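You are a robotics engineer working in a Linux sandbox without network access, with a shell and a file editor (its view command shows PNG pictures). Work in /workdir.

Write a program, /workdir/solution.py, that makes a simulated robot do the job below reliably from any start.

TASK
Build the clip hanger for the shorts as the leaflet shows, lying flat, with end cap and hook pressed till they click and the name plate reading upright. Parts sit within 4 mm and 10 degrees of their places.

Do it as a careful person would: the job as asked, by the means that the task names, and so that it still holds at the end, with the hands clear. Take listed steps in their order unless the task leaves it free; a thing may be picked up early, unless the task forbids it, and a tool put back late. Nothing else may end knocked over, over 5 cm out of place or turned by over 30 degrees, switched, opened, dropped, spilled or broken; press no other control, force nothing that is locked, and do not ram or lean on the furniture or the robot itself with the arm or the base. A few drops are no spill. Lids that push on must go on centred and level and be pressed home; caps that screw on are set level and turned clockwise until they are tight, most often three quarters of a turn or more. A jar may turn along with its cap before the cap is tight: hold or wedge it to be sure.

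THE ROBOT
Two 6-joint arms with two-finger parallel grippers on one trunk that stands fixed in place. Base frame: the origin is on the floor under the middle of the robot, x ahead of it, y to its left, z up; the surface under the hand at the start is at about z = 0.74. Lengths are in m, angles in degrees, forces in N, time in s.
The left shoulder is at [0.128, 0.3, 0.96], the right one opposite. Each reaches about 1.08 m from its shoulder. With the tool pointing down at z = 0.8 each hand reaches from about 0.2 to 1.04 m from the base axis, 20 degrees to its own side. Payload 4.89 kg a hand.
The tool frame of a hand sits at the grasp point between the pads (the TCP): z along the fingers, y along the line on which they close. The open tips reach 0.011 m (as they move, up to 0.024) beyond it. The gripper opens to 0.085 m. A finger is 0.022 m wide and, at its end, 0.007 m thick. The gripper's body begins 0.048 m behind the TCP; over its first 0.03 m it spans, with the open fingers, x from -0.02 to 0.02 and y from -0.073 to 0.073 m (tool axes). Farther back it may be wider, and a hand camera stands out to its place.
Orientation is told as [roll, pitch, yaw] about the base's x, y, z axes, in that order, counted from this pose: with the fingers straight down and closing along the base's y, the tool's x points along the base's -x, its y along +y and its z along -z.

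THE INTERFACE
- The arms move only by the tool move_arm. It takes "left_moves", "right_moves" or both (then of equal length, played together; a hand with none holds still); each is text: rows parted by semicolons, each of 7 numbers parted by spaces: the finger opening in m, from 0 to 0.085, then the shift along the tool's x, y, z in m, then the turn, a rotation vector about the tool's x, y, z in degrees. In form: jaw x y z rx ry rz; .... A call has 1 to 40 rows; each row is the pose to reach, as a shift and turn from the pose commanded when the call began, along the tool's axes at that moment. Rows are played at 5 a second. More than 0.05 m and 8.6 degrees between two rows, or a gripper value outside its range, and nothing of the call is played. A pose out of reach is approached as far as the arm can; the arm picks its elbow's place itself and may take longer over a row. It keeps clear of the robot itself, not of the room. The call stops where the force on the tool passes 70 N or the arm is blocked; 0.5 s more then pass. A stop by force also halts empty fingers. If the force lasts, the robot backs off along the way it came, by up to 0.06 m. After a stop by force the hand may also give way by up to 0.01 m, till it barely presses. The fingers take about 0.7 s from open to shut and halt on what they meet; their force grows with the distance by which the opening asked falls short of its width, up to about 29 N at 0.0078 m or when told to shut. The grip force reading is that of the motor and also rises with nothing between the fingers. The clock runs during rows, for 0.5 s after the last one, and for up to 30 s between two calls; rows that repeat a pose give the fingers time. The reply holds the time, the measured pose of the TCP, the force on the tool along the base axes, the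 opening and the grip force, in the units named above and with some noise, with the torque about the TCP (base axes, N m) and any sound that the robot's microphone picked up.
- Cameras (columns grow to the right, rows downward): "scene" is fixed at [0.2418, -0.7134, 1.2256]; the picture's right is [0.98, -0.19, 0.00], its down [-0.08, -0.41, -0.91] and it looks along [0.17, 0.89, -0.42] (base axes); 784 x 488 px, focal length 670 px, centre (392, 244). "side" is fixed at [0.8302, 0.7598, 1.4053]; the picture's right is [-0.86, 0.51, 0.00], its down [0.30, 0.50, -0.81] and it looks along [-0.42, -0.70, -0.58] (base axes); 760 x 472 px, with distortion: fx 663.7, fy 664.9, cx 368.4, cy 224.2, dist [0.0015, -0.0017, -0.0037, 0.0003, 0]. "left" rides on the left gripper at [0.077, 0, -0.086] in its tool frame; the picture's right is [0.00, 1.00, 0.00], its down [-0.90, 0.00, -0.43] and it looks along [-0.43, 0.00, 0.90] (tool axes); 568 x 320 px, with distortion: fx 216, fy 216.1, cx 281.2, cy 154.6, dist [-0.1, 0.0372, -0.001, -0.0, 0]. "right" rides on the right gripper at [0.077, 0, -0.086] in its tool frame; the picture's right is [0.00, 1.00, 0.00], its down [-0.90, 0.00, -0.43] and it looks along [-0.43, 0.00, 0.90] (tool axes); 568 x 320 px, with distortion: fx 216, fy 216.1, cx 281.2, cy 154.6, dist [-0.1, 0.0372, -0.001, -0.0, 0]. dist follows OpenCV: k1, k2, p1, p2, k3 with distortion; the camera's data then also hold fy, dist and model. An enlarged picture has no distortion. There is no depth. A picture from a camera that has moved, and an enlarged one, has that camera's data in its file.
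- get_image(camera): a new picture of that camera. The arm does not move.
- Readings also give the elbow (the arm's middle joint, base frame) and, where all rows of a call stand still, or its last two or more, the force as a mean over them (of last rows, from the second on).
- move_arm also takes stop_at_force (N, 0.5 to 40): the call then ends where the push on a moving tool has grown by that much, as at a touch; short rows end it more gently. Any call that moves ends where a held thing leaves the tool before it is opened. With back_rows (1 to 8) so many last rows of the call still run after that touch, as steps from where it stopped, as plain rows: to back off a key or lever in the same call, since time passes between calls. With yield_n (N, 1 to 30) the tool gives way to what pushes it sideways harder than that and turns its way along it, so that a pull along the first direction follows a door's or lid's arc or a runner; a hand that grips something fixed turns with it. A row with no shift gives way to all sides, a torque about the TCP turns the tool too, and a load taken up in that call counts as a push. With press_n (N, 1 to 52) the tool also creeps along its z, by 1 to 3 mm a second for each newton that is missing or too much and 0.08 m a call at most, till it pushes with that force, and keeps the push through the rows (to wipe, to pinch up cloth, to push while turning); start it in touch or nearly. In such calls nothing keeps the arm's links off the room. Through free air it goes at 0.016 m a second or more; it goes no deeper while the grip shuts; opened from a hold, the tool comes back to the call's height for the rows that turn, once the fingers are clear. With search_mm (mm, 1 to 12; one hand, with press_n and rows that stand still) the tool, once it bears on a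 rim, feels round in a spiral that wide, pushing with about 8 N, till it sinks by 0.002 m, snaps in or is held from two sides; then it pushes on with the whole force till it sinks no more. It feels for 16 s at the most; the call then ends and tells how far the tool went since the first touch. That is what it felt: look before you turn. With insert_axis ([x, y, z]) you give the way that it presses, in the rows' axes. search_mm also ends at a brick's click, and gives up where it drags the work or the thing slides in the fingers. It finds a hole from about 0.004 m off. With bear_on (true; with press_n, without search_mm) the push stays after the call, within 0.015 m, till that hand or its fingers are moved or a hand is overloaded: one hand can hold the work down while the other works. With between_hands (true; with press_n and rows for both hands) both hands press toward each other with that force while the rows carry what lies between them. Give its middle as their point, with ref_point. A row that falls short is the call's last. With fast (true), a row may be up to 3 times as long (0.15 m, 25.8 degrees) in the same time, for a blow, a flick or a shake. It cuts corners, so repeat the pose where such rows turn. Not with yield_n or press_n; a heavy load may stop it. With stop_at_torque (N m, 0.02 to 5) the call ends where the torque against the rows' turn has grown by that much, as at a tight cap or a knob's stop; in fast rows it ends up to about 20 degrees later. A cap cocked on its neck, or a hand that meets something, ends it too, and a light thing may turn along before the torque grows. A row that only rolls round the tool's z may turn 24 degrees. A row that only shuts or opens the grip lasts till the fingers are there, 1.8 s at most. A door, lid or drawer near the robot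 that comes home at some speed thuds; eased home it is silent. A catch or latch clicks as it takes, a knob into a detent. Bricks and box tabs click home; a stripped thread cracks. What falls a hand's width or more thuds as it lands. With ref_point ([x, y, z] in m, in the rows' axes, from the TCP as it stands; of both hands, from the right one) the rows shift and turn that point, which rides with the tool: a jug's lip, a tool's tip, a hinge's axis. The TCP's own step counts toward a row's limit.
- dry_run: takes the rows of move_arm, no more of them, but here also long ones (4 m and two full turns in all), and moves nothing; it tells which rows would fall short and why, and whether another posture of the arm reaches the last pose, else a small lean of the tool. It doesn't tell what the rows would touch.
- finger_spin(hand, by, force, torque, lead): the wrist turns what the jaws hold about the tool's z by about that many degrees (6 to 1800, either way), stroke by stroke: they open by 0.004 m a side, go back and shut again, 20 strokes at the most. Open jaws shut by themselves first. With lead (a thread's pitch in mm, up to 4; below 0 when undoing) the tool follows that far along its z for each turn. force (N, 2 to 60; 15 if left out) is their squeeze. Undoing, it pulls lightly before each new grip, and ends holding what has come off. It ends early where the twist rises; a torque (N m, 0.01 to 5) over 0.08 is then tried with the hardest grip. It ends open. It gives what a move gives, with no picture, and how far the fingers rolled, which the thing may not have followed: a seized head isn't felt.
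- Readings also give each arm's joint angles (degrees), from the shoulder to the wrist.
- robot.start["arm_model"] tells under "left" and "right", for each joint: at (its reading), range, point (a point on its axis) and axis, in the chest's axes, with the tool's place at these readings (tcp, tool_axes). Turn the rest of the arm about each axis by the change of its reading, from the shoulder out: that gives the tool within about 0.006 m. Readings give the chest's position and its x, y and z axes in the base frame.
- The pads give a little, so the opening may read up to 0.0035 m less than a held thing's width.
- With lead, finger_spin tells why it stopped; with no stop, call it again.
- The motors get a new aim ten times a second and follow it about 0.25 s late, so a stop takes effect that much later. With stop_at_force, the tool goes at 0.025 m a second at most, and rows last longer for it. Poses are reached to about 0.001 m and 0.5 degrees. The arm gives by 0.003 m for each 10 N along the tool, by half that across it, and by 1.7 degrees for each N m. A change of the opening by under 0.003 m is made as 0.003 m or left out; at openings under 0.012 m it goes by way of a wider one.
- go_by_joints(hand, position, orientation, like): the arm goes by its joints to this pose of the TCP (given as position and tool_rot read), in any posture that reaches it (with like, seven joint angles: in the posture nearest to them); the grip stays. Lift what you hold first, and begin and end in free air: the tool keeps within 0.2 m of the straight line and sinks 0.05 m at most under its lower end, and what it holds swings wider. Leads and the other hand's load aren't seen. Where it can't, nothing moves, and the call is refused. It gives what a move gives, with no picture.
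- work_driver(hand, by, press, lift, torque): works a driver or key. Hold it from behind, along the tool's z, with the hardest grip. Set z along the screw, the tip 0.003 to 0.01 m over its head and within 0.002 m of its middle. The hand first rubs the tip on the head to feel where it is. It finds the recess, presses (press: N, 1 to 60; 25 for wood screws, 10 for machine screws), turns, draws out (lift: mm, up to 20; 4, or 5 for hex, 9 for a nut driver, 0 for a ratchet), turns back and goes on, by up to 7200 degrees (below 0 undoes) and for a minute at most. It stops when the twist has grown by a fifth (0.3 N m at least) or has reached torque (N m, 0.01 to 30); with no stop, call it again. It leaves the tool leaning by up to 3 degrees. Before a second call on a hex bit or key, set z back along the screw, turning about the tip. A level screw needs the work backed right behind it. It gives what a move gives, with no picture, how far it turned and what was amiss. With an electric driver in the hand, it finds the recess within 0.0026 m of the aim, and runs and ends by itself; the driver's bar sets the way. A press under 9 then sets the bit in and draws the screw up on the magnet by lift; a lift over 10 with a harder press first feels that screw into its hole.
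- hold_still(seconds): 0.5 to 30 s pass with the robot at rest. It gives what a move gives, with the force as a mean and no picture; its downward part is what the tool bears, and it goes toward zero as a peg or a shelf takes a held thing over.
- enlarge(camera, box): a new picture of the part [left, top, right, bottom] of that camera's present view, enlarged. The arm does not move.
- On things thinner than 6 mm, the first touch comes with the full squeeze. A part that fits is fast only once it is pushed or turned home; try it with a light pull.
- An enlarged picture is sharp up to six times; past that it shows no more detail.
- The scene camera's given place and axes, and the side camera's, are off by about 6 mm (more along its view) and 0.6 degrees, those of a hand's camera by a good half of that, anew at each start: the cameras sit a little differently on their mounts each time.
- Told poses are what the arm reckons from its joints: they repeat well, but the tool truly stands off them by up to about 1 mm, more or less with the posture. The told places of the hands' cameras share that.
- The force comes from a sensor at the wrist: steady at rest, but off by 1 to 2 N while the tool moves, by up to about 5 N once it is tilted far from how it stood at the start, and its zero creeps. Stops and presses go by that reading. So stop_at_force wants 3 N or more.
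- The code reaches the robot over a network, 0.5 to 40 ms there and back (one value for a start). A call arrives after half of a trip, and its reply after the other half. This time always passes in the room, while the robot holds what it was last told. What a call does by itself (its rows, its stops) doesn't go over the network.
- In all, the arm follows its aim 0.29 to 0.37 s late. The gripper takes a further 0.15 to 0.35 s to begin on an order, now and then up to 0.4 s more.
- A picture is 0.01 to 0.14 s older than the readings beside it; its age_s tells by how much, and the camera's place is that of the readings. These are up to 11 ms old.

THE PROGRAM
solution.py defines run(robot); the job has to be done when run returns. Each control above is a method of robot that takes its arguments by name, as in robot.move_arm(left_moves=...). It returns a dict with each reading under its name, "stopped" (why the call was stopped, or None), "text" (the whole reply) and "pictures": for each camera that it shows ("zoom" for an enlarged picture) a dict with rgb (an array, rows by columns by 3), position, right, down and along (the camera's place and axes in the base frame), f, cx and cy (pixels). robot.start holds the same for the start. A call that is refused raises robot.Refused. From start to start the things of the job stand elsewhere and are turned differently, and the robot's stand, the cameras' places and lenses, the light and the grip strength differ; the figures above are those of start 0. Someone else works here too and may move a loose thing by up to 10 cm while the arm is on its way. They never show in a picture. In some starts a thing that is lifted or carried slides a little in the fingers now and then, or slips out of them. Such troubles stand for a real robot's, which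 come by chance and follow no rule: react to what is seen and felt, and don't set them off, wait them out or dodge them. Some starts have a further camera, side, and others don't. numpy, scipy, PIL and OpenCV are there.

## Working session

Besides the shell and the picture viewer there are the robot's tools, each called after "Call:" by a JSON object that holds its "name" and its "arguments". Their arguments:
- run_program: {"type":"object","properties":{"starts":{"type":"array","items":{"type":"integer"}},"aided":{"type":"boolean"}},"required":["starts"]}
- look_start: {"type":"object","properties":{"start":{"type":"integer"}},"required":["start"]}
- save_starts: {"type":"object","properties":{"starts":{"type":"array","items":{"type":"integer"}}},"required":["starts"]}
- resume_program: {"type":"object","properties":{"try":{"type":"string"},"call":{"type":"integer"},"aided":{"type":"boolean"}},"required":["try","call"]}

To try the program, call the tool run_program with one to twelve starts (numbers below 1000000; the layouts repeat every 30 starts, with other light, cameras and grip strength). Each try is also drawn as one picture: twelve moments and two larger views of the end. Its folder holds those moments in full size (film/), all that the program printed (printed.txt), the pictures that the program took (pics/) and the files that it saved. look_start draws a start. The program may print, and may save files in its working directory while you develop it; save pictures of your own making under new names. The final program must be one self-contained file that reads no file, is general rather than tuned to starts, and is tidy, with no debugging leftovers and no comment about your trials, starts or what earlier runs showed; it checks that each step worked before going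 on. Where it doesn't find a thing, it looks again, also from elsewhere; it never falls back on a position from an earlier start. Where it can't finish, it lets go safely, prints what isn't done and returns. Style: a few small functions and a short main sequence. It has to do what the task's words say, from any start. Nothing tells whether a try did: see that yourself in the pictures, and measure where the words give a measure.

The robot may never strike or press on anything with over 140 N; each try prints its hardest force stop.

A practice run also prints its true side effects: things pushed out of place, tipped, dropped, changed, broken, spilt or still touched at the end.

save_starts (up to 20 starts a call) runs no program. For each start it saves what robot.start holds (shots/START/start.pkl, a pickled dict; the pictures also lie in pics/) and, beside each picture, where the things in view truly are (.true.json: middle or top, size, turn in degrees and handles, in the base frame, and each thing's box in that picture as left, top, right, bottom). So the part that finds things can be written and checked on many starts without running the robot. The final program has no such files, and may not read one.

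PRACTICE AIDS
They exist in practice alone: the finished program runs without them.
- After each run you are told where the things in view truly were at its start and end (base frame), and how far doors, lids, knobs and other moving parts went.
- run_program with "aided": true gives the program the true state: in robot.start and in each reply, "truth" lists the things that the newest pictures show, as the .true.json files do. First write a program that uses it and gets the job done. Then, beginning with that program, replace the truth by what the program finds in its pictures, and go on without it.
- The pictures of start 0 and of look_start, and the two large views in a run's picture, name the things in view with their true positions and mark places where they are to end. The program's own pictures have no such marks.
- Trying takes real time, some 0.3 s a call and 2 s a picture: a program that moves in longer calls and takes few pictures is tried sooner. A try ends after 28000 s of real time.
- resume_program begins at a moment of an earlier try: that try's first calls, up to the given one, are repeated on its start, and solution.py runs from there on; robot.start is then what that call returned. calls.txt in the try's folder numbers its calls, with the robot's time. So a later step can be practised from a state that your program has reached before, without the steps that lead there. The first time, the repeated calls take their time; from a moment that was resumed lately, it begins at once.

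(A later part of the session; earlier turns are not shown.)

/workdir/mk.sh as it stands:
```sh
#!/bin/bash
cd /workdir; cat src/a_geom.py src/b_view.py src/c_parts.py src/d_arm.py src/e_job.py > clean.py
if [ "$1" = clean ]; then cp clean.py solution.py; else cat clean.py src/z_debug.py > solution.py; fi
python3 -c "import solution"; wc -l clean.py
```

Call:
{"name": "run_program", "arguments": {"starts": [330,331,332,333,335,336,337,338,339,340,342,343], "aided": true}}

```text
start 330: the program ran to its end; ended at 537 s after 324 calls; force stops 0; side effects: none; picture: runs/047_start330/film.png
truly, at the start (base frame, m): waistband clip middle [0.373, 0.288, 0.754], turned -163.0 degrees; waistband clip middle [0.226, -0.075, 0.754], turned 176.0 degrees; non-slip sleeve middle [0.317, 0.11, 0.754], turned 178.0 degrees; hanger rod middle [0.262, 0.06, 0.759], turned -180.0 degrees; size cube middle [0.41, -0.16, 0.754], turned -90.0 degrees; name plate middle [0.577, -0.215, 0.752], turned 149.0 degrees; rod end cap middle [0.322, 0.33, 0.753], turned 90.0 degrees; swivel hook middle [0.534, 0.32, 0.756], turned -90.0 degrees; clip hanger leaflet middle [0.771, 0.079, 0.873], turned -87.0 degrees; wooden hanger frame middle [0.44, 0.08, 0.754], turned -90.0 degrees; green project board middle [0.432, 0.08, 0.75], turned -90.0 degrees
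truly, at the end (base frame, m): waistband clip middle [0.388, 0.2, 0.754], turned -90.0 degrees; waistband clip middle [0.387, -0.044, 0.754], turned -90.0 degrees; non-slip sleeve middle [0.398, 0.078, 0.754], turned -9.0 degrees; hanger rod middle [0.398, 0.076, 0.753], turned 180.0 degrees; size cube middle [0.497, 0.078, 0.754], turned -90.0 degrees; name plate middle [0.46, 0.078, 0.763], turned -90.0 degrees; rod end cap middle [0.399, 0.242, 0.753], turned 179.0 degrees; swivel hook middle [0.53, 0.078, 0.754], turned -90.0 degrees
stood -22 175
Looking again: stood the cap up
The hanger is built.
real 910 moves 234 pics 60

start 331: the program ran to its end; ended at 558 s after 326 calls; force stops 0; side effects: none; picture: runs/047_start331/film.png
truly, at the start (base frame, m): waistband clip middle [0.433, 0.311, 0.754], turned -167.0 degrees; waistband clip middle [0.389, -0.377, 0.752], turned -42.0 degrees; non-slip sleeve middle [0.367, 0.01, 0.754], turned 176.0 degrees; hanger rod middle [0.312, -0.039, 0.759], turned -180.0 degrees; size cube middle [0.46, -0.26, 0.754], turned -90.0 degrees; name plate middle [0.539, -0.333, 0.752], turned 133.0 degrees; rod end cap middle [0.372, 0.23, 0.753], turned 90.0 degrees; swivel hook middle [0.584, 0.22, 0.756], turned -90.0 degrees; clip hanger leaflet middle [0.815, 0.003, 0.873], turned -89.0 degrees; wooden hanger frame middle [0.49, -0.02, 0.754], turned -90.0 degrees; green project board middle [0.482, -0.02, 0.75], turned -90.0 degrees
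truly, at the end (base frame, m): waistband clip middle [0.437, 0.1, 0.754], turned -90.0 degrees; waistband clip middle [0.437, -0.144, 0.754], turned -90.0 degrees; non-slip sleeve middle [0.447, -0.022, 0.754], turned -6.0 degrees; hanger rod middle [0.448, -0.025, 0.753], turned -180.0 degrees; size cube middle [0.547, -0.022, 0.754], turned -90.0 degrees; name plate middle [0.509, -0.022, 0.763], turned -90.0 degrees; rod end cap middle [0.448, 0.141, 0.753], turned 0.0 degrees; swivel hook middle [0.579, -0.022, 0.754], turned -90.0 degrees
stood -40 185
Looking again: stood the cap up
The hanger is built.
real 973 moves 236 pics 60

start 332: the program ran to its end; ended at 653 s after 387 calls; force stops 0; side effects: none; picture: runs/047_start332/film.png
truly, at the start (base frame, m): waistband clip middle [0.305, 0.305, 0.754], turned -8.0 degrees; waistband clip middle [0.659, -0.159, 0.754], turned -40.0 degrees; non-slip sleeve middle [0.367, 0.06, 0.754], turned 176.0 degrees; hanger rod middle [0.312, 0.01, 0.759], turned -180.0 degrees; size cube middle [0.46, -0.21, 0.754], turned -90.0 degrees; name plate middle [0.476, -0.159, 0.752], turned 9.0 degrees; rod end cap middle [0.372, 0.28, 0.753], turned 90.0 degrees; swivel hook middle [0.584, 0.27, 0.756], turned -90.0 degrees; wooden hanger frame middle [0.49, 0.03, 0.754], turned -90.0 degrees; green project board middle [0.482, 0.03, 0.75], turned -90.0 degrees; clip hanger leaflet middle [0.812, 0.032, 0.873], turned -90.0 degrees
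truly, at the end (base frame, m): waistband clip middle [0.438, 0.15, 0.754], turned -90.0 degrees; waistband clip middle [0.437, -0.095, 0.754], turned -90.0 degrees; non-slip sleeve middle [0.447, 0.028, 0.754], turned -9.0 degrees; hanger rod middle [0.448, 0.025, 0.753], turned 0.0 degrees; size cube middle [0.547, 0.029, 0.754], turned -90.0 degrees; name plate middle [0.509, 0.029, 0.763], turned -90.0 degrees; rod end cap middle [0.448, 0.191, 0.753], turned 180.0 degrees; swivel hook middle [0.579, 0.028, 0.754], turned -90.0 degrees
Looking again: the left hand lost its load
stood -22 175
Looking again: stood the cap up
Looking again: the left hand lost its load
Looking again: the right hand lost its load
The hanger is built.
real 1101 moves 268 pics 77

start 333: the program ran to its end; ended at 535 s after 321 calls; force stops 0; side effects: none; picture: runs/047_start333/film.png
truly, at the start (base frame, m): waistband clip middle [0.65, 0.167, 0.754], turned -15.0 degrees; waistband clip middle [0.513, -0.199, 0.754], turned -33.0 degrees; non-slip sleeve middle [0.367, 0.06, 0.754], turned -176.0 degrees; hanger rod middle [0.312, 0.01, 0.759], turned -180.0 degrees; size cube middle [0.46, -0.21, 0.754], turned -90.0 degrees; name plate middle [0.507, -0.305, 0.752], turned 16.0 degrees; rod end cap middle [0.372, 0.28, 0.753], turned 90.0 degrees; swivel hook middle [0.584, 0.27, 0.756], turned -90.0 degrees; clip hanger leaflet middle [0.825, 0.029, 0.873], turned -94.0 degrees; wooden hanger frame middle [0.49, 0.03, 0.754], turned -90.0 degrees; green project board middle [0.482, 0.03, 0.75], turned -90.0 degrees
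truly, at the end (base frame, m): waistband clip middle [0.438, 0.15, 0.754], turned -90.0 degrees; waistband clip middle [0.437, -0.094, 0.754], turned -90.0 degrees; non-slip sleeve middle [0.448, 0.028, 0.754], turned -10.0 degrees; hanger rod middle [0.448, 0.025, 0.753], turned 180.0 degrees; size cube middle [0.547, 0.027, 0.754], turned -90.0 degrees; name plate middle [0.51, 0.028, 0.763], turned -90.0 degrees; rod end cap middle [0.449, 0.191, 0.753], turned 179.0 degrees; swivel hook middle [0.58, 0.027, 0.754], turned -90.0 degrees
stood -58 172
Looking again: stood the cap up
The hanger is built.
real 936 moves 231 pics 60

start 335: the program ran to its end; ended at 272 s after 161 calls; force stops 0; side effects: none; picture: runs/047_start335/film.png
truly, at the start (base frame, m): waistband clip middle [0.599, 0.293, 0.754], turned 57.0 degrees; waistband clip middle [0.524, -0.229, 0.754], turned -53.0 degrees; non-slip sleeve middle [0.317, 0.01, 0.754], turned 172.0 degrees; hanger rod middle [0.262, -0.04, 0.759], turned -180.0 degrees; size cube middle [0.41, -0.26, 0.754], turned -90.0 degrees; name plate middle [0.602, -0.178, 0.752], turned -139.0 degrees; rod end cap middle [0.322, 0.23, 0.753], turned 90.0 degrees; swivel hook middle [0.534, 0.22, 0.756], turned -90.0 degrees; wooden hanger frame middle [0.44, -0.02, 0.754], turned -90.0 degrees; clip hanger leaflet middle [0.766, -0.021, 0.873], turned -91.0 degrees; green project board middle [0.432, -0.02, 0.75], turned -90.0 degrees
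truly, at the end (base frame, m): waistband clip middle [0.39, 0.104, 0.754], turned -90.0 degrees; waistband clip middle [0.39, -0.141, 0.754], turned -88.0 degrees; non-slip sleeve middle [0.4, -0.018, 0.754], turned -154.0 degrees; hanger rod middle [0.4, -0.023, 0.753], turned -180.0 degrees; size cube middle [0.465, -0.192, 0.754], turned -78.0 degrees; name plate middle [0.602, -0.178, 0.752], turned -139.0 degrees; rod end cap middle [0.322, 0.229, 0.753], turned 90.0 degrees; swivel hook middle [0.535, 0.22, 0.756], turned -90.0 degrees; green project board middle [0.432, -0.02, 0.75], turned -90.0 degrees; wooden hanger frame middle [0.44, -0.02, 0.754], turned -90.0 degrees
Looking again: the cube is not where it was
le "solution.py", line 1094, in press_cap
    hand=spot@take(arm,cap,grip)@pose(pitch=-2*numbers(grip)[4])
              ~~~~^^^^^^^^^^^^^^
  File "solution.py", line 739, in take
    arm.grasp(part.place @ grip, part.span(grip))
              ~~~~~~~~~~~^~~~~~
ValueError: matmul: Input operand 1 does not have enough dimensions (has 0, gufunc core with signature (n?,k),(k,m?)->(n?,m?) requires 1)

real 528 moves 104 pics 40

start 336: the program ran to its end; ended at 568 s after 340 calls; force stops 0; side effects: none; picture: runs/047_start336/film.png
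truly, at the start (base frame, m): waistband clip middle [0.558, 0.253, 0.754], turned 164.0 degrees; waistband clip middle [0.595, -0.259, 0.754], turned -26.0 degrees; non-slip sleeve middle [0.367, -0.04, 0.754], turned 172.0 degrees; hanger rod middle [0.312, -0.09, 0.759], turned -180.0 degrees; size cube middle [0.46, -0.31, 0.754], turned -90.0 degrees; name plate middle [0.665, -0.249, 0.752], turned 79.0 degrees; rod end cap middle [0.372, 0.18, 0.753], turned 90.0 degrees; swivel hook middle [0.584, 0.17, 0.756], turned -90.0 degrees; wooden hanger frame middle [0.49, -0.07, 0.754], turned -90.0 degrees; green project board middle [0.482, -0.07, 0.75], turned -90.0 degrees; clip hanger leaflet middle [0.823, -0.101, 0.873], turned -94.0 degrees
truly, at the end (base frame, m): waistband clip middle [0.437, 0.05, 0.754], turned -90.0 degrees; waistband clip middle [0.438, -0.194, 0.754], turned -90.0 degrees; non-slip sleeve middle [0.447, -0.072, 0.754], turned -10.0 degrees; hanger rod middle [0.448, -0.074, 0.753], turned -180.0 degrees; size cube middle [0.547, -0.071, 0.754], turned -90.0 degrees; name plate middle [0.509, -0.07, 0.763], turned -90.0 degrees; rod end cap middle [0.447, 0.092, 0.753], turned 0.0 degrees; swivel hook middle [0.579, -0.071, 0.754], turned -90.0 degrees; blue denim shorts middle [0.517, 0.82, 0.745], its own corners (two of the hem, then the upper outer ends) [[0.755, 1.136, 0.753], [0.754, 0.504, 0.748], [0.276, 0.622, 0.747], [0.276, 1.015, 0.757]], the middle of its top edge [0.275, 0.82, 0.744], 100% lying open
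stood -60 230
Looking again: stood the cap up
Looking again: the left hand missed its grip
The hanger is built.
real 943 moves 242 pics 65

start 337: the program ran to its end; ended at 297 s after 249 calls; force stops 0; side effects: none; picture: runs/047_start337/film.png
truly, at the start (base frame, m): waistband clip middle [0.54, 0.152, 0.754], turned 136.0 degrees; waistband clip middle [0.269, -0.271, 0.754], turned -5.0 degrees; non-slip sleeve middle [0.317, 0.06, 0.754], turned -177.0 degrees; hanger rod middle [0.262, 0.01, 0.759], turned -180.0 degrees; size cube middle [0.41, -0.21, 0.754], turned -90.0 degrees; name plate middle [0.352, -0.168, 0.752], turned 95.0 degrees; rod end cap middle [0.322, 0.28, 0.753], turned 90.0 degrees; swivel hook middle [0.534, 0.27, 0.756], turned -90.0 degrees; clip hanger leaflet middle [0.767, 0.038, 0.873], turned -90.0 degrees; wooden hanger frame middle [0.44, 0.03, 0.754], turned -90.0 degrees; green project board middle [0.432, 0.03, 0.75], turned -90.0 degrees
truly, at the end (base frame, m): waistband clip middle [0.39, 0.154, 0.754], turned -90.0 degrees; waistband clip middle [0.39, -0.091, 0.754], turned -88.0 degrees; non-slip sleeve middle [0.4, 0.032, 0.754], turned -50.0 degrees; hanger rod middle [0.4, 0.027, 0.753], turned -180.0 degrees; size cube middle [0.483, -0.21, 0.754], turned -90.0 degrees; name plate middle [0.352, -0.168, 0.752], turned 95.0 degrees; rod end cap middle [0.322, 0.279, 0.753], turned 90.0 degrees; swivel hook middle [0.535, 0.27, 0.756], turned -90.0 degrees; green project board middle [0.432, 0.03, 0.75], turned -90.0 degrees; wooden hanger frame middle [0.44, 0.03, 0.754], turned -90.0 degrees; clip hanger leaflet middle [0.767, 0.038, 0.873], turned -90.0 degrees
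le "solution.py", line 1094, in press_cap
    hand=spot@take(arm,cap,grip)@pose(pitch=-2*numbers(grip)[4])
              ~~~~^^^^^^^^^^^^^^
  File "solution.py", line 739, in take
    arm.grasp(part.place @ grip, part.span(grip))
              ~~~~~~~~~~~^~~~~~
ValueError: matmul: Input operand 1 does not have enough dimensions (has 0, gufunc core with signature (n?,k),(k,m?)->(n?,m?) requires 1)

real 540 moves 117 pics 39

start 338: the program ran to its end; ended at 717 s after 402 calls; force stops 0; side effects: none; picture: runs/047_start338/film.png
truly, at the start (base frame, m): waistband clip middle [0.321, 0.245, 0.754], turned 78.0 degrees; waistband clip middle [0.518, -0.263, 0.754], turned 106.0 degrees; non-slip sleeve middle [0.367, 0.06, 0.754], turned -179.0 degrees; hanger rod middle [0.312, 0.01, 0.759], turned -180.0 degrees; size cube middle [0.46, -0.21, 0.754], turned -90.0 degrees; name plate middle [0.643, -0.174, 0.752], turned 15.0 degrees; rod end cap middle [0.372, 0.28, 0.753], turned 90.0 degrees; swivel hook middle [0.584, 0.27, 0.756], turned -90.0 degrees; wooden hanger frame middle [0.49, 0.03, 0.754], turned -90.0 degrees; green project board middle [0.482, 0.03, 0.75], turned -90.0 degrees; clip hanger leaflet middle [0.813, 0.061, 0.873], turned -89.0 degrees
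truly, at the end (base frame, m): waistband clip middle [0.438, 0.154, 0.754], turned -90.0 degrees; waistband clip middle [0.439, -0.09, 0.754], turned -90.0 degrees; non-slip sleeve middle [0.449, 0.032, 0.754], turned -7.0 degrees; hanger rod middle [0.45, 0.03, 0.753], turned -180.0 degrees; size cube middle [0.548, 0.032, 0.754], turned -90.0 degrees; name plate middle [0.511, 0.033, 0.763], turned -90.0 degrees; rod end cap middle [0.449, 0.196, 0.753], turned -178.0 degrees; swivel hook middle [0.581, 0.032, 0.754], turned -90.0 degrees
Looking again: the right hand missed its grip
stood -40 185
Looking again: stood the cap up
Looking again: the left hand lost its load
The hanger is built.
real 1230 moves 282 pics 76

start 339: the program ran to its end; ended at 311 s after 185 calls; force stops 0; side effects: none; picture: runs/047_start339/film.png
truly, at the start (base frame, m): waistband clip middle [0.55, 0.283, 0.754], turned -57.0 degrees; waistband clip middle [0.547, -0.007, 0.754], turned -38.0 degrees; non-slip sleeve middle [0.317, 0.01, 0.754], turned 168.0 degrees; hanger rod middle [0.262, -0.04, 0.759], turned -180.0 degrees; size cube middle [0.41, -0.26, 0.754], turned -90.0 degrees; name plate middle [0.344, -0.24, 0.752], turned -121.0 degrees; rod end cap middle [0.322, 0.23, 0.753], turned 90.0 degrees; swivel hook middle [0.534, 0.22, 0.756], turned -90.0 degrees; clip hanger leaflet middle [0.761, -0.087, 0.873], turned -90.0 degrees; wooden hanger frame middle [0.44, -0.02, 0.754], turned -90.0 degrees; green project board middle [0.432, -0.02, 0.75], turned -90.0 degrees
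truly, at the end (base frame, m): waistband clip middle [0.39, 0.104, 0.754], turned -90.0 degrees; waistband clip middle [0.389, -0.141, 0.754], turned -89.0 degrees; non-slip sleeve middle [0.4, -0.018, 0.754], turned -37.0 degrees; hanger rod middle [0.4, -0.023, 0.753], turned -180.0 degrees; size cube middle [0.474, -0.256, 0.754], turned -89.0 degrees; name plate middle [0.344, -0.24, 0.752], turned -121.0 degrees; rod end cap middle [0.322, 0.229, 0.753], turned 90.0 degrees; swivel hook middle [0.535, 0.22, 0.756], turned -90.0 degrees; green project board middle [0.432, -0.02, 0.75], turned -90.0 degrees; wooden hanger frame middle [0.44, -0.02, 0.754], turned -90.0 degrees
Looking again: the right hand missed its grip
le "solution.py", line 1094, in press_cap
    hand=spot@take(arm,cap,grip)@pose(pitch=-2*numbers(grip)[4])
              ~~~~^^^^^^^^^^^^^^
  File "solution.py", line 739, in take
    arm.grasp(part.place @ grip, part.span(grip))
              ~~~~~~~~~~~^~~~~~
ValueError: matmul: Input operand 1 does not have enough dimensions (has 0, gufunc core with signature (n?,k),(k,m?)->(n?,m?) requires 1)

real 577 moves 123 pics 43

start 340: the program ran to its end; ended at 532 s after 306 calls; force stops 0; side effects: none; picture: runs/047_start340/film.png
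truly, at the start (base frame, m): waistband clip middle [0.374, 0.336, 0.752], turned -35.0 degrees; waistband clip middle [0.469, -0.204, 0.754], turned -94.0 degrees; non-slip sleeve middle [0.367, 0.01, 0.754], turned 177.0 degrees; hanger rod middle [0.312, -0.04, 0.759], turned -180.0 degrees; size cube middle [0.46, -0.26, 0.754], turned -90.0 degrees; name plate middle [0.552, -0.232, 0.752], turned -123.0 degrees; rod end cap middle [0.372, 0.23, 0.753], turned 90.0 degrees; swivel hook middle [0.584, 0.22, 0.756], turned -90.0 degrees; wooden hanger frame middle [0.49, -0.02, 0.754], turned -90.0 degrees; green project board middle [0.482, -0.02, 0.75], turned -90.0 degrees; clip hanger leaflet middle [0.823, -0.036, 0.873], turned -89.0 degrees
truly, at the end (base frame, m): waistband clip middle [0.441, 0.101, 0.754], turned -91.0 degrees; waistband clip middle [0.438, -0.144, 0.754], turned -91.0 degrees; non-slip sleeve middle [0.45, -0.022, 0.754], turned -9.0 degrees; hanger rod middle [0.45, -0.024, 0.753], turned 180.0 degrees; size cube middle [0.549, -0.022, 0.754], turned -91.0 degrees; name plate middle [0.512, -0.021, 0.763], turned -91.0 degrees; rod end cap middle [0.452, 0.142, 0.753], turned -1.0 degrees; swivel hook middle [0.582, -0.023, 0.754], turned -91.0 degrees
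stood -75 190
Looking again: stood the cap up
The hanger is built.
real 926 moves 220 pics 58

start 342: the program ran to its end; ended at 699 s after 397 calls; force stops 0; side effects: none; picture: runs/047_start342/film.png
truly, at the start (base frame, m): waistband clip middle [0.532, 0.301, 0.754], turned -91.0 degrees; waistband clip middle [0.642, -0.346, 0.754], turned 26.0 degrees; non-slip sleeve middle [0.417, 0.01, 0.754], turned 178.0 degrees; hanger rod middle [0.362, -0.04, 0.759], turned -180.0 degrees; size cube middle [0.51, -0.26, 0.754], turned -90.0 degrees; name plate middle [0.421, -0.158, 0.752], turned 169.0 degrees; rod end cap middle [0.422, 0.23, 0.753], turned 90.0 degrees; swivel hook middle [0.634, 0.22, 0.756], turned -90.0 degrees; wooden hanger frame middle [0.54, -0.02, 0.754], turned -90.0 degrees; green project board middle [0.532, -0.02, 0.75], turned -90.0 degrees; clip hanger leaflet middle [0.86, -0.086, 0.873], turned -88.0 degrees
truly, at the end (base frame, m): waistband clip middle [0.492, 0.1, 0.754], turned 89.0 degrees; waistband clip middle [0.488, -0.144, 0.754], turned -91.0 degrees; non-slip sleeve middle [0.5, -0.022, 0.754], turned -8.0 degrees; hanger rod middle [0.5, -0.024, 0.753], turned 179.0 degrees; size cube middle [0.599, -0.022, 0.754], turned -91.0 degrees; name plate middle [0.562, -0.023, 0.763], turned -91.0 degrees; rod end cap middle [0.503, 0.142, 0.753], turned 179.0 degrees; swivel hook middle [0.632, -0.024, 0.754], turned -91.0 degrees
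Looking again: the right hand lost its load
Looking again: the left hand lost its load
stood -58 172
Looking again: stood the cap up
Looking again: the left hand lost its load
The hanger is built.
real 1108 moves 273 pics 79

start 343: the program ran to its end; ended at 584 s after 340 calls; force stops 0; side effects: none; picture: runs/047_start343/film.png
truly, at the start (base frame, m): waistband clip middle [0.436, 0.291, 0.754], turned 58.0 degrees; waistband clip middle [0.644, -0.189, 0.754], turned -21.0 degrees; non-slip sleeve middle [0.367, 0.01, 0.754], turned 175.0 degrees; hanger rod middle [0.312, -0.04, 0.759], turned -180.0 degrees; size cube middle [0.46, -0.26, 0.754], turned -90.0 degrees; name plate middle [0.465, -0.301, 0.752], turned 46.0 degrees; rod end cap middle [0.372, 0.23, 0.753], turned 90.0 degrees; swivel hook middle [0.584, 0.22, 0.756], turned -90.0 degrees; wooden hanger frame middle [0.49, -0.02, 0.754], turned -90.0 degrees; green project board middle [0.482, -0.02, 0.75], turned -90.0 degrees; clip hanger leaflet middle [0.818, -0.034, 0.873], turned -85.0 degrees
truly, at the end (base frame, m): waistband clip middle [0.438, 0.101, 0.754], turned -90.0 degrees; waistband clip middle [0.438, -0.143, 0.754], turned -90.0 degrees; non-slip sleeve middle [0.448, -0.021, 0.754], turned -8.0 degrees; hanger rod middle [0.448, -0.023, 0.753], turned -180.0 degrees; size cube middle [0.547, -0.021, 0.754], turned -91.0 degrees; name plate middle [0.509, -0.02, 0.763], turned -90.0 degrees; rod end cap middle [0.448, 0.143, 0.753], turned 0.0 degrees; swivel hook middle [0.58, -0.021, 0.754], turned -90.0 degrees
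Looking again: the right hand lost its load
stood -60 230
Looking again: stood the cap up
The hanger is built.
real 1020 moves 242 pics 65
```

```bash
cd /workdir; for r in runs/047_*; do echo $r; sed -n '/STOOD/,$p' $r/debug.txt | grep -E "STOOD|end cap|Looking|AUDIT" | cut -c1-200; done
```

```text
runs/047_start330
STOOD -22 175
Looking again: stood the cap up
   survey end cap 0.47 [419.9 256.  135. ]
   survey end cap 0.00 [328.4 323.7 -90. ]
press_cap end cap t=301/296
  find end cap (left) pic 42 sc 0.61 ag 0.33 TIPPED [418.6 257.7 752.9 121.3  -0.   -0. ] 0.27 | true [420. 255. 755.] yaw -89.0 tilt 0 z [746. 765.] | seat err 
lay_aside end cap t=310/316
  find end cap (left) pic 43 sc 0.61 ag 0.32 TIPPED [416.9 258.1 752.9 121.   -0.   -0. ] 0.23 | true [420. 255. 755.] yaw -89.0 tilt 0 z [746. 765.] | seat err 
  find end cap (left) pic 44 sc 0.60 ag 0.33 TIPPED [411.9 326.5 752.9 128.5  -0.   -0. ] 0.19 | true [414. 325. 755.] yaw -137.0 tilt 0 z [746. 765.] | seat err 
lay_aside end cap t=310/336
  find end cap (left) pic 45 sc 0.59 ag 0.32 TIPPED [412.  325.9 752.9 146.9  -0.   -0. ] 0.18 | true [414. 325. 755.] yaw -137.0 tilt 0 z [746. 765.] | seat err 
  find end cap (left) pic 46 sc 0.96 ag 0.66 [419.2 323.4 752.9   0.1  -0.    0. ] 0.84 | true [419. 323. 753.] yaw -12.0 tilt 90 z [746. 759.] | seat err 
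runs/047_start331
STOOD -40 185
Looking again: stood the cap up
   survey end cap 0.53 [449.8 166.   45.1]
   survey end cap 0.00 [377.5 223.1 -90. ]
press_cap end cap t=315/310
  find end cap (left) pic 42 sc 0.62 ag 0.34 TIPPED [ 450.8  166.9  752.  -132.9    0.     0. ] 0.35 | true [450. 165. 755.] yaw -90.0 tilt 0 z [746. 765.] | seat err 
lay_aside end cap t=323/329
  find end cap (left) pic 43 sc 0.61 ag 0.34 TIPPED [450.5 163.1 752.  130.7   0.   -0. ] 0.34 | true [450. 165. 755.] yaw -90.0 tilt 0 z [746. 765.] | seat err 
  find end cap (left) pic 44 sc 0.62 ag 0.34 TIPPED [443.4 228.9 752.  148.2   0.   -0. ] 0.21 | true [446. 227. 755.] yaw -122.0 tilt 0 z [746. 765.] | seat err 
lay_aside end cap t=323/351
  find end cap (left) pic 45 sc 0.61 ag 0.33 TIPPED [447.5 224.9 752.  134.8   0.   -0. ] 0.35 | true [446. 227. 755.] yaw -122.0 tilt 0 z [746. 765.] | seat err 
  find end cap (left) pic 46 sc 0.96 ag 0.74 [451.2 221.7 752.    2.6  -0.   -0. ] 0.82 | true [452. 222. 753.] yaw -87.0 tilt 90 z [743. 763.] | seat err 
runs/047_start332
STOOD -22 175
Looking again: stood the cap up
   survey end cap 0.59 [468.1 206.   45. ]
   survey end cap 0.00 [377.8 273.2 -89.9]
press_cap end cap t=367/362
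  find end cap (left) pic 49 sc 0.61 ag 0.34 TIPPED [469.8 203.3 751.8 129.7   0.    0. ] 0.37 | true [469. 205. 755.] yaw -86.0 tilt 0 z [746. 765.] | seat err 
lay_aside end cap t=375/382
  find end cap (left) pic 50 sc 0.61 ag 0.34 TIPPED [466.8 207.1 751.8 -50.9   0.   -0. ] 0.32 | true [469. 205. 755.] yaw -86.0 tilt 0 z [746. 765.] | seat err 
Looking again: the left hand lost its load
   survey end cap 0.71 [534.1 186.   22.5]
   survey end cap 0.00 [475.3 206.2 -50.9]
press_cap end cap t=409/404
  find end cap (left) pic 56 sc 0.93 ag 0.67 [ 533.2  186.6  751.8 -168.4    0.    -0. ] 0.77 | true [533. 187. 753.] yaw 101.0 tilt 90 z [743. 763.] | seat err 
Looking again: the right hand lost its load
runs/047_start333
STOOD -58 172
Looking again: stood the cap up
   survey end cap 0.50 [431.9 202.  135. ]
   survey end cap 0.00 [377.8 273.4 -90.1]
press_cap end cap t=302/297
  find end cap (left) pic 42 sc 0.61 ag 0.33 TIPPED [430.3 205.2 752.2 120.2  -0.    0. ] 0.21 | true [432. 201. 755.] yaw -90.0 tilt 0 z [746. 765.] | seat err 
lay_aside end cap t=310/316
  find end cap (left) pic 43 sc 0.61 ag 0.33 TIPPED [433.4 199.9 752.2 126.3  -0.    0. ] 0.32 | true [432. 201. 755.] yaw -90.0 tilt 0 z [746. 765.] | seat err 
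  find end cap (left) pic 44 sc 0.61 ag 0.33 TIPPED [374.4 214.2 752.2 149.7  -0.    0. ] 0.23 | true [377. 212. 755.] yaw -120.0 tilt 0 z [746. 765.] | seat err 
lay_aside end cap t=310/338
  find end cap (left) pic 45 sc 0.61 ag 0.33 TIPPED [374.1 214.2 752.2 149.8  -0.    0. ] 0.19 | true [377. 212. 755.] yaw -120.0 tilt 0 z [746. 765.] | seat err 
  find end cap (left) pic 46 sc 0.97 ag 0.73 [379.6 211.  752.2   0.1  -0.    0. ] 0.84 | true [380. 211. 753.] yaw 0.0 tilt 90 z [746. 759.] | seat err 
runs/047_start335
runs/047_start336
STOOD -60 230
Looking again: stood the cap up
   survey end cap 0.51 [ 428.1  162.  -135. ]
   survey end cap 0.00 [377.8 173.9 -89.6]
press_cap end cap t=306/301
  find end cap (left) pic 42 sc 0.61 ag 0.33 TIPPED [427.7 163.3 751.8 120.7   0.   -0. ] 0.19 | true [429. 160. 755.] yaw -90.0 tilt 0 z [746. 765.] | seat err 
lay_aside end cap t=314/321
  find end cap (left) pic 43 sc 0.60 ag 0.33 TIPPED [429.4 158.7 751.8 125.5   0.   -0. ] 0.29 | true [429. 160. 755.] yaw -90.0 tilt 0 z [746. 765.] | seat err 
Looking again: the left hand missed its grip
   survey end cap 0.41 [362.1 110.  135. ]
   survey end cap 0.00 [421.  160.1 125.5]
press_cap end cap t=348/344
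  find end cap (left) pic 49 sc 0.60 ag 0.33 TIPPED [ 362.8  106.   751.8 -138.3   -0.     0. ] 0.24 | true [365. 107. 755.] yaw -108.0 tilt 0 z [746. 765.] | seat err 
lay_aside end cap t=356/363
  find end cap (left) pic 50 sc 0.60 ag 0.33 TIPPED [ 362.7  106.3  751.8 -138.5   -0.     0. ] 0.24 | true [365. 107. 755.] yaw -108.0 tilt 0 z [746. 765.] | seat err 
  find end cap (left) pic 51 sc 0.97 ag 0.70 [364.7  97.3 751.8   8.    0.   -0. ] 0.82 | true [365.  97. 753.] yaw -172.0 tilt 90 z [746. 759.] | seat err 
runs/047_start337
runs/047_start338
STOOD -40 185
Looking again: stood the cap up
   survey end cap 0.49 [453.8 216.  -44.9]
   survey end cap 0.00 [377.8 273.4 -89.9]
press_cap end cap t=377/372
  find end cap (left) pic 48 sc 0.61 ag 0.33 TIPPED [453.5 216.2 751.3 126.5   0.    0. ] 0.29 | true [452. 218. 755.] yaw -85.0 tilt 0 z [746. 765.] | seat err 
lay_aside end cap t=386/392
  find end cap (left) pic 49 sc 0.61 ag 0.33 TIPPED [449.9 219.7 751.3 123.7  -0.   -0. ] 0.19 | true [452. 218. 755.] yaw -85.0 tilt 0 z [746. 765.] | seat err 
  find end cap (left) pic 50 sc 0.61 ag 0.33 TIPPED [456.2 277.9 751.3 146.8  -0.   -0. ] 0.29 | true [454. 279. 755.] yaw -120.0 tilt 0 z [746. 765.] | seat err 
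lay_aside end cap t=386/417
  find end cap (left) pic 51 sc 0.60 ag 0.33 TIPPED [ 452.7  276.7  751.3 -122.3   -0.     0. ] 0.27 | true [454. 279. 755.] yaw -120.0 tilt 0 z [746. 765.] | seat err 
  find end cap (left) pic 52 sc 0.61 ag 0.33 TIPPED [454.9 282.9 751.3 127.4   0.    0. ] 0.34 | true [454. 284. 755.] yaw -88.0 tilt 0 z [746. 765.] | seat err 
lay_aside end cap t=386/442
  find end cap (left) pic 53 sc 0.60 ag 0.32 TIPPED [ 455.4  286.5  751.3 -127.8    0.     0. ] 0.37 | true [454. 284. 755.] yaw -88.0 tilt 0 z [746. 765.] | seat err 
  find end cap (left) pic 54 sc 0.61 ag 0.33 TIPPED [456.1 275.7 751.3 131.   -0.   -0. ] 0.37 | true [454. 278. 755.] yaw -61.0 tilt 0 z [746. 765.] | seat err 
lay_aside end cap t=386/466
  find end cap (left) pic 55 sc 0.60 ag 0.32 TIPPED [451.2 279.1 751.3 149.4  -0.    0. ] 0.21 | true [454. 278. 755.] yaw -61.0 tilt 0 z [746. 765.] | seat err 
  find end cap (left) pic 56 sc 0.97 ag 0.73 [459.4 281.9 751.3  -0.4  -0.   -0. ] 0.84 | true [459. 282. 753.] yaw -90.0 tilt 90 z [743. 763.] | seat err 
Looking again: the left hand lost its load
   survey end cap 0.80 [ 459.7  250.  -157.4]
   survey end cap 0.00 [453.3 275.9 179.6]
press_cap end cap t=514/509
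  find end cap (left) pic 62 sc 0.97 ag 0.72 [460.3 251.1 751.3  29.4  -0.   -0. ] 0.82 | true [461. 251. 753.] yaw -138.0 tilt 90 z [746. 759.] | seat err 
   AUDIT t585 right [ 294.6 -255.4  786.7  -90.    36.2    0. ] err [-4.   9.2 -3.3  5.2 -1.5 -3.8] F [ 0.3  0.4 -1. ] T [0.02 0.07 0.06] {'jaw': 85, 'rest': 2} find_hole/look | 't: 584.8\nleft_positi
runs/047_start339
runs/047_start340
STOOD -75 190
Looking again: stood the cap up
   survey end cap 0.39 [418.2 168.1 -45. ]
   survey end cap 0.00 [379.1 223.5 -90. ]
press_cap end cap t=311/307
  find end cap (left) pic 42 sc 0.58 ag 0.32 TIPPED [414.6 169.5 754.2 127.4  -0.   -0. ] 0.24 | true [416. 167. 755.] yaw -81.0 tilt 0 z [746. 765.] | seat err 
lay_aside end cap t=319/326
  find end cap (left) pic 43 sc 0.59 ag 0.32 TIPPED [415.3 169.4 754.2 127.3  -0.   -0. ] 0.19 | true [416. 167. 755.] yaw -81.0 tilt 0 z [746. 765.] | seat err 
  find end cap (left) pic 44 sc 0.95 ag 0.69 [372.9 172.7 754.2   3.1  -0.    0. ] 0.84 | true [372. 172. 753.] yaw -87.0 tilt 90 z [743. 763.] | seat err 
runs/047_start342
STOOD -58 172
Looking again: stood the cap up
   survey end cap 0.48 [ 485.7  149.9 -134.9]
   survey end cap 0.00 [429.  223.5 -90. ]
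press_cap end cap t=424/419
  find end cap (left) pic 56 sc 0.59 ag 0.32 TIPPED [486.6 150.1 753.4 139.1   0.   -0. ] 0.40 | true [484. 151. 755.] yaw -85.0 tilt 0 z [746. 765.] | seat err 
lay_aside end cap t=433/440
  find end cap (left) pic 57 sc 0.60 ag 0.33 TIPPED [486.3 150.2 753.4 124.4   0.   -0. ] 0.34 | true [484. 151. 755.] yaw -85.0 tilt 0 z [746. 765.] | seat err 
  find end cap (left) pic 58 sc 0.59 ag 0.32 TIPPED [430.6 158.1 753.4 142.2   0.    0. ] 0.31 | true [428. 159. 755.] yaw -120.0 tilt 0 z [746. 765.] | seat err 
lay_aside end cap t=433/462
  find end cap (left) pic 59 sc 0.58 ag 0.32 TIPPED [425.1 161.3 753.4 150.9   0.   -0. ] 0.24 | true [428. 159. 755.] yaw -120.0 tilt 0 z [746. 765.] | seat err 
Looking again: the left hand lost its load
   survey end cap 0.67 [449.6 195.9  45.1]
   survey end cap 0.00 [433.3 163.6 -29.1]
press_cap end cap t=494/489
  find end cap (left) pic 65 sc 0.91 ag 0.63 [ 448.4  194.5  753.4 -105.1   -0.    -0. ] 0.84 | true [448. 194. 753.] yaw -15.0 tilt 90 z [743. 763.] | seat err 
runs/047_start343
STOOD -60 230
Looking again: stood the cap up
   survey end cap 0.54 [ 432.1  210.  -135. ]
   survey end cap 0.00 [378.4 223.6 -89.9]
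press_cap end cap t=369/365
  find end cap (left) pic 49 sc 0.61 ag 0.33 TIPPED [429.9 213.  752.5 121.5  -0.   -0. ] 0.21 | true [431. 210. 755.] yaw -88.0 tilt 0 z [746. 765.] | seat err 
lay_aside end cap t=377/385
  find end cap (left) pic 50 sc 0.61 ag 0.33 TIPPED [430.1 212.5 752.5 121.   -0.    0. ] 0.21 | true [431. 210. 755.] yaw -88.0 tilt 0 z [746. 765.] | seat err 
  find end cap (left) pic 51 sc 0.98 ag 0.76 [428.  233.4 752.5   6.9  -0.   -0. ] 0.84 | true [428. 233. 753.] yaw -83.0 tilt 90 z [743. 763.] | seat err 
```

```bash
cd /workdir; grep -n "missed its grip" -B6 runs/047_start33[689]/debug.txt | cut -c1-250; grep -n "cube is not" -B12 -A12 runs/047_start335/debug.txt | cut -c1-220
```

```text
runs/047_start336/debug.txt-75-  find frame (left) pic 41 sc 0.92 ag 1.00 [489.6 -69.3 753.    0.2  -0.   -0. ] 0.97 | true [490. -70. 754.] yaw -90.0 tilt 90 z [746. 762.] | seat err 
runs/047_start336/debug.txt-76-  find end cap (left) pic 42 sc 0.61 ag 0.33 TIPPED [427.7 163.3 751.8 120.7   0.   -0. ] 0.19 | true [429. 160. 755.] yaw -90.0 tilt 0 z [746. 765.] | seat err 
runs/047_start336/debug.txt-77-lay_aside end cap t=314/321
runs/047_start336/debug.txt-78-  find end cap (left) pic 43 sc 0.60 ag 0.33 TIPPED [429.4 158.7 751.8 125.5   0.   -0. ] 0.29 | true [429. 160. 755.] yaw -90.0 tilt 0 z [746. 765.] | seat err 
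runs/047_start336/debug.txt-79-      t328 left [429.4 158.7 753.8  35.5 -35.   -0. ] err [-0.14 -0.2  -0.49 -0.09  0.3  -0.16] F [-1.2  0.2  0.8] T [-0.08 -0.18 -0.04] w 28.7  
runs/047_start336/debug.txt-80-      t329 left [429.4 158.7 753.8  35.5 -35.   -0. ] err [-0.02 -0.16 -0.45 -0.25 -0.1   0.12] F [-1.   0.4  1.4] T [-0.13 -0.12 -0.03] w 0.0  
runs/047_start336/debug.txt:81:Looking again: the left hand missed its grip
--
runs/047_start338/debug.txt-35-      t169 left [ 422.4  153.5  747.2 -179.8    0.    -0. ] err [ 0.18  0.47  2.6  -0.21 -0.1  -0.2 ] F [0.1 0.1 1.2] T [-0.04 -0.08  0.03] w 21.9  stopped in row 4 (left hand): the force on the tool changed by as much
runs/047_start338/debug.txt-36-  find left clip (left) pic 25 sc 0.97 ag 0.71 [439.1 153.4 752.5  -0.   -0.   -0. ] 0.96 | true [439. 153. 754.] yaw -90.0 tilt 0 z [746. 762.] | seat err [-0.  -0.1 -0.2]
runs/047_start338/debug.txt-37-lay_aside cube t=143/178
runs/047_start338/debug.txt-38-  find cube (right) pic 26 sc 0.93 ag 1.00 [ 460.4 -210.   754.7   90.    -0.     0. ] 1.00 | true [ 425. -258.  754.] yaw -85.0 tilt 90 z [746. 762.] | seat err 
runs/047_start338/debug.txt-39-      t196 right [ 464.9 -210.   749.7    0.     0.     0. ] err [-0.94 -0.11  0.7  -0.03 -0.   -0.  ] F [-0.1 -0.2  0.1] T [ 0.01 -0.02  0.02] w 26.4  
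runs/047_start338/debug.txt-40-      t198 right [ 464.9 -210.   749.7    0.     0.     0. ] err [-0.34 -0.11  0.2  -0.03 -0.   -0.  ] F [-0.2 -0.2 -0.2] T [ 0.01 -0.03  0.03] w 0.0  
runs/047_start338/debug.txt:41:Looking again: the right hand missed its grip
--
runs/047_start339/debug.txt-12-   survey cube 0.72 [ 411.8 -260.    90. ]
runs/047_start339/debug.txt-13-set_in sleeve t=63/58
runs/047_start339/debug.txt-14-  find frame (right) pic 17 sc 0.85 ag 1.00 [440.1 -20.3 754.    0.   -0.    0. ] 0.83 | true [440. -20. 754.] yaw -90.0 tilt 90 z [746. 762.] | seat err 
runs/047_start339/debug.txt-15-  find sleeve (right) pic 18 sc 0.87 ag 1.00 [316.9   9.4 754.   90.   -0.    0. ] 0.95 | true [317.  10. 754.] yaw 168.0 tilt 90 z [746. 762.] | seat err 
runs/047_start339/debug.txt-16-      t84 right [316.9   9.4 749.   90.   -0.    0. ] err [ 0.45  0.06  0.02 -0.25 -0.1  -0.1 ] F [0.3 0.5 0.1] T [-0.08  0.03  0.  ] w 25.9  
runs/047_start339/debug.txt-17-      t85 right [316.9   9.4 749.   90.   -0.    0. ] err [ 0.45  0.06  0.02  0.25 -0.1  -0.1 ] F [0.4 0.4 0.2] T [-0.05  0.06  0.02] w 0.0  
runs/047_start339/debug.txt:18:Looking again: the right hand missed its grip
27-      t120 right [ 373.3 -142.9  748.2    0.    -0.    -0. ] err [-0.26  0.    0.5   0.06 -0.2   0.  ] F [-0.3  0.2  0.4] T [-0.01 -0.03 -0.01] w 22.0  stopped in row 4 (right hand): the force on the tool changed by a
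28-  find right clip (right) pic 22 sc 0.97 ag 0.82 [ 390.5 -142.8  754.    -0.    -0.    -0. ] 0.97 | true [ 390. -143.  754.] yaw -90.0 tilt 0 z [746. 762.] | seat err [ 0.2  0.  -0.1]
29-set_in left clip t=124/58
30-  find frame (left) pic 23 sc 0.92 ag 1.00 [439.2 -20.4 753.6   0.   -0.   -0. ] 0.91 | true [440. -20. 754.] yaw -90.0 tilt 90 z [746. 762.] | seat err 
31-  find left clip (left) pic 24 sc 0.97 ag 0.78 [599.3 292.5 753.6 146.9  -0.   -0. ] 0.97 | true [599. 293. 754.] yaw 57.0 tilt 0 z [746. 762.] | seat err 
32-      t144 left [613.5 283.2 748.6 146.9  -0.   -0. ] err [ 0.43 -0.01  0.56  0.02 -0.4   0.  ] F [-0.6  0.   0. ] T [ 0.   -0.1   0.01] w 31.5  
33-      t145 left [613.5 283.2 748.6 146.9  -0.   -0. ] err [ 0.36 -0.13  0.66  0.02  0.1  -0.2 ] F [-0.4 -0.3  0.4] T [ 0.05 -0.05  0.01] w 22.0  
34-      t155 left [372.6 102.6 756.3   0.   -0.   -0. ] err [-0.21 -0.04 -0.2  -0.02 -0.1  -0.2 ] F [-0.6  0.2  0.7] T [-0.03 -0.08  0.02] w 22.0  
35-      t156 left [372.6 102.6 748.8   0.   -0.   -0. ] err [ 0.09 -0.04  0.9  -0.02 -0.1  -0.2 ] F [-0.1  0.   0.3] T [ 0.   -0.01  0.02] w 22.0  stopped in row 4 (left hand): the force on the tool changed by as much
36-  find left clip (left) pic 25 sc 0.97 ag 0.70 [389.9 102.6 753.6   0.1  -0.    0. ] 0.98 | true [389. 103. 754.] yaw -90.0 tilt 0 z [746. 762.] | seat err [ 0.7 -0.   0.1]
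37-lay_aside cube t=128/160
38-  find cube (right) pic 26 sc 0.00 ag 1.00 [ 396.8 -274.   754.   171.     0.     0. ] 0.00 | true [ 452. -206.  754.] yaw -81.0 tilt 90 z [746. 762.] | seat err 
39:Looking again: the cube is not where it was
40-survey  t=170/164
41-   survey frame 0.73 [442.  -18.    1.5]
42-   survey rod 0.88 [262.  -36.2  90.1]
43-   survey hook 0.82 [531.7 220.1   0.1]
44-   survey name plate 0.60 [ 602.2 -177.8 -134.9]
45-   survey end cap 0.72 [321.7 229.9  67.6]
46-   survey cube 0.85 [ 466.2 -192.    90.1]
47-   survey cube 0.00 [ 416.3 -266.    90.1]
48-thread rod t=183/178
49-  find frame (right) pic 31 sc 0.97 ag 1.00 [439.8 -19.8 754.    0.1  -0.   -0. ] 0.89 | true [440. -20. 754.] yaw -90.0 tilt 90 z [746. 762.] | seat err 
50-  find sleeve (right) pic 32 sc 0.88 ag 1.00 [399.8 -19.2 754.   89.8   0.    0. ] 0.95 | true [400. -20. 754.] yaw 179.0 tilt 90 z [746. 762.] | seat err [ 0.6 -0.  -0.3]
51-  find right clip (right) pic 33 sc 0.98 ag 0.82 [ 390.4 -142.8  754.     0.2   -0.    -0. ] 0.97 | true [ 390. -143.  754.] yaw -90.0 tilt 0 z [746. 762.] | seat err [0.5 0.  0.1]
```

```bash
cd /workdir; sed -n '/STOOD/,/Looking again: the left hand lost/p' runs/047_start338/debug.txt | cut -c1-200
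```

```text
STOOD -40 185
Looking again: stood the cap up
survey  t=334/363
   survey frame 0.42 [494.  40.   3.]
   survey hook 0.83 [581.7 270.1   0.1]
   survey name plate 0.67 [ 642.3 -173.8   18.1]
   survey end cap 0.49 [453.8 216.  -44.9]
   survey end cap 0.00 [377.8 273.4 -89.9]
   survey cube 0.79 [ 364.3 -190.2   90.1]
press_cap end cap t=377/372
  find frame (left) pic 47 sc 0.91 ag 1.00 [490.6  33.7 752.5  -0.2  -0.   -0. ] 0.88 | true [491.  34. 754.] yaw -90.0 tilt 90 z [746. 762.] | seat err 
  find end cap (left) pic 48 sc 0.61 ag 0.33 TIPPED [453.5 216.2 751.3 126.5   0.    0. ] 0.29 | true [452. 218. 755.] yaw -85.0 tilt 0 z [746. 765.] | seat err 
lay_aside end cap t=386/392
  find end cap (left) pic 49 sc 0.61 ag 0.33 TIPPED [449.9 219.7 751.3 123.7  -0.   -0. ] 0.19 | true [452. 218. 755.] yaw -85.0 tilt 0 z [746. 765.] | seat err 
      t402 left [447.7 223.  747.5 123.7  -0.   -0. ] err [-0.03 -0.04  0.26  0.22 -0.2   0.1 ] F [0.3 0.  0.9] T [-0.01  0.04  0.03] w 25.5  
      t403 left [447.7 223.  747.5 123.7  -0.   -0. ] err [-0.03 -0.04  0.26  0.22 -0.2   0.1 ] F [ 0.6 -0.1  0.7] T [0.   0.08 0.02] w 13.5  
      t410 left [453.7 286.  747.3  90.    0.    0. ] err [-0.46 -0.28  0.1   0.1  -0.1   0.1 ] F [0.6 0.2 0.6] T [-0.05  0.08  0.03] w 13.5  
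  find end cap (left) pic 50 sc 0.61 ag 0.33 TIPPED [456.2 277.9 751.3 146.8  -0.   -0. ] 0.29 | true [454. 279. 755.] yaw -120.0 tilt 0 z [746. 765.] | seat err 
lay_aside end cap t=386/417
  find end cap (left) pic 51 sc 0.60 ag 0.33 TIPPED [ 452.7  276.7  751.3 -122.3   -0.     0. ] 0.27 | true [454. 279. 755.] yaw -120.0 tilt 0 z [746. 765.] | seat err 
      t427 left [ 450.5  273.3  747.5 -122.3   -0.     0. ] err [-0.47  0.45 -0.24  0.17  0.    0.2 ] F [0.2 0.3 1.5] T [-0.05  0.04  0.03] w 25.5  
      t428 left [ 450.5  273.3  747.5 -122.3   -0.     0. ] err [-0.47  0.45 -0.24  0.17  0.    0.2 ] F [0.1 0.4 1.2] T [-0.06  0.03  0.03] w 15.6  
      t435 left [453.7 278.4 746.8 -90.    0.    0. ] err [-0.18  0.22  0.3  -0.2   0.1   0.  ] F [0.3 0.4 0.8] T [-0.08  0.04  0.03] w 15.6  
  find end cap (left) pic 52 sc 0.61 ag 0.33 TIPPED [454.9 282.9 751.3 127.4   0.    0. ] 0.34 | true [454. 284. 755.] yaw -88.0 tilt 0 z [746. 765.] | seat err 
lay_aside end cap t=386/442
  find end cap (left) pic 53 sc 0.60 ag 0.32 TIPPED [ 455.4  286.5  751.3 -127.8    0.     0. ] 0.37 | true [454. 284. 755.] yaw -88.0 tilt 0 z [746. 765.] | seat err 
      t450 left [457.9 289.7 747.5  52.2  -0.   -0. ] err [ 0.12 -0.02 -0.34 -0.07  0.    0.1 ] F [0.6 0.5 0.8] T [-0.09  0.09  0.04] w 25.5  
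      t452 left [457.9 289.7 747.5  52.2  -0.   -0. ] err [ 0.06  0.06 -0.44 -0.07  0.    0.1 ] F [0.9 0.5 0.9] T [-0.07  0.15  0.03] w 13.5  
      t459 left [453.7 286.1 746.6  90.    0.    0. ] err [-0.04 -0.91  0.3  -0.1   0.1  -0.2 ] F [0.5 0.1 2.2] T [-0.04  0.19  0.03] w 13.5  
  find end cap (left) pic 54 sc 0.61 ag 0.33 TIPPED [456.1 275.7 751.3 131.   -0.   -0. ] 0.37 | true [454. 278. 755.] yaw -61.0 tilt 0 z [746. 765.] | seat err 
lay_aside end cap t=386/466
  find end cap (left) pic 55 sc 0.60 ag 0.32 TIPPED [451.2 279.1 751.3 149.4  -0.    0. ] 0.21 | true [454. 278. 755.] yaw -61.0 tilt 0 z [746. 765.] | seat err 
      t474 left [451.2 279.1 753.3  59.4 -35.    0. ] err [-0.17  0.35  0.17 -0.23 -0.2   0.04] F [ 0.8 -0.3  0.5] T [-0.04  0.07  0.12] w 28.8  
      t475 left [451.2 279.1 753.3  59.4 -35.    0. ] err [-0.21  0.35  0.2  -0.15  0.2  -0.1 ] F [ 1.1 -0.3  0.9] T [-0.08  0.13  0.13] w 15.6  
      t484 left [453.4 282.  752.9  -0.   35.    0. ] err [-1.47  0.1   2.64  0.   -0.2  -0.1 ] F [0.2 1.2 0.8] T [-0.11  0.05  0.12] w 15.6  stopped in row 15 (left hand): the force on the tool chang
  find end cap (left) pic 56 sc 0.97 ag 0.73 [459.4 281.9 751.3  -0.4  -0.   -0. ] 0.84 | true [459. 282. 753.] yaw -90.0 tilt 90 z [743. 763.] | seat err 
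      t493 left [463.4 281.8 746.5  -0.4  -0.   -0. ] err [ 0.31 -0.05  0.36 -0.1   0.1   0.  ] F [0.  0.2 0.8] T [-0.05  0.01  0.02] w 25.5  
      t495 left [463.4 281.8 746.5  -0.4  -0.   -0. ] err [ 0.31 -0.05  0.46 -0.1   0.1   0.  ] F [0.3 0.4 1.1] T [-0.07  0.05  0.02] w 15.6  
Looking again: the left hand lost its load
```

```bash
cd /workdir; ./mk.sh
```

```text
999 clean.py
```

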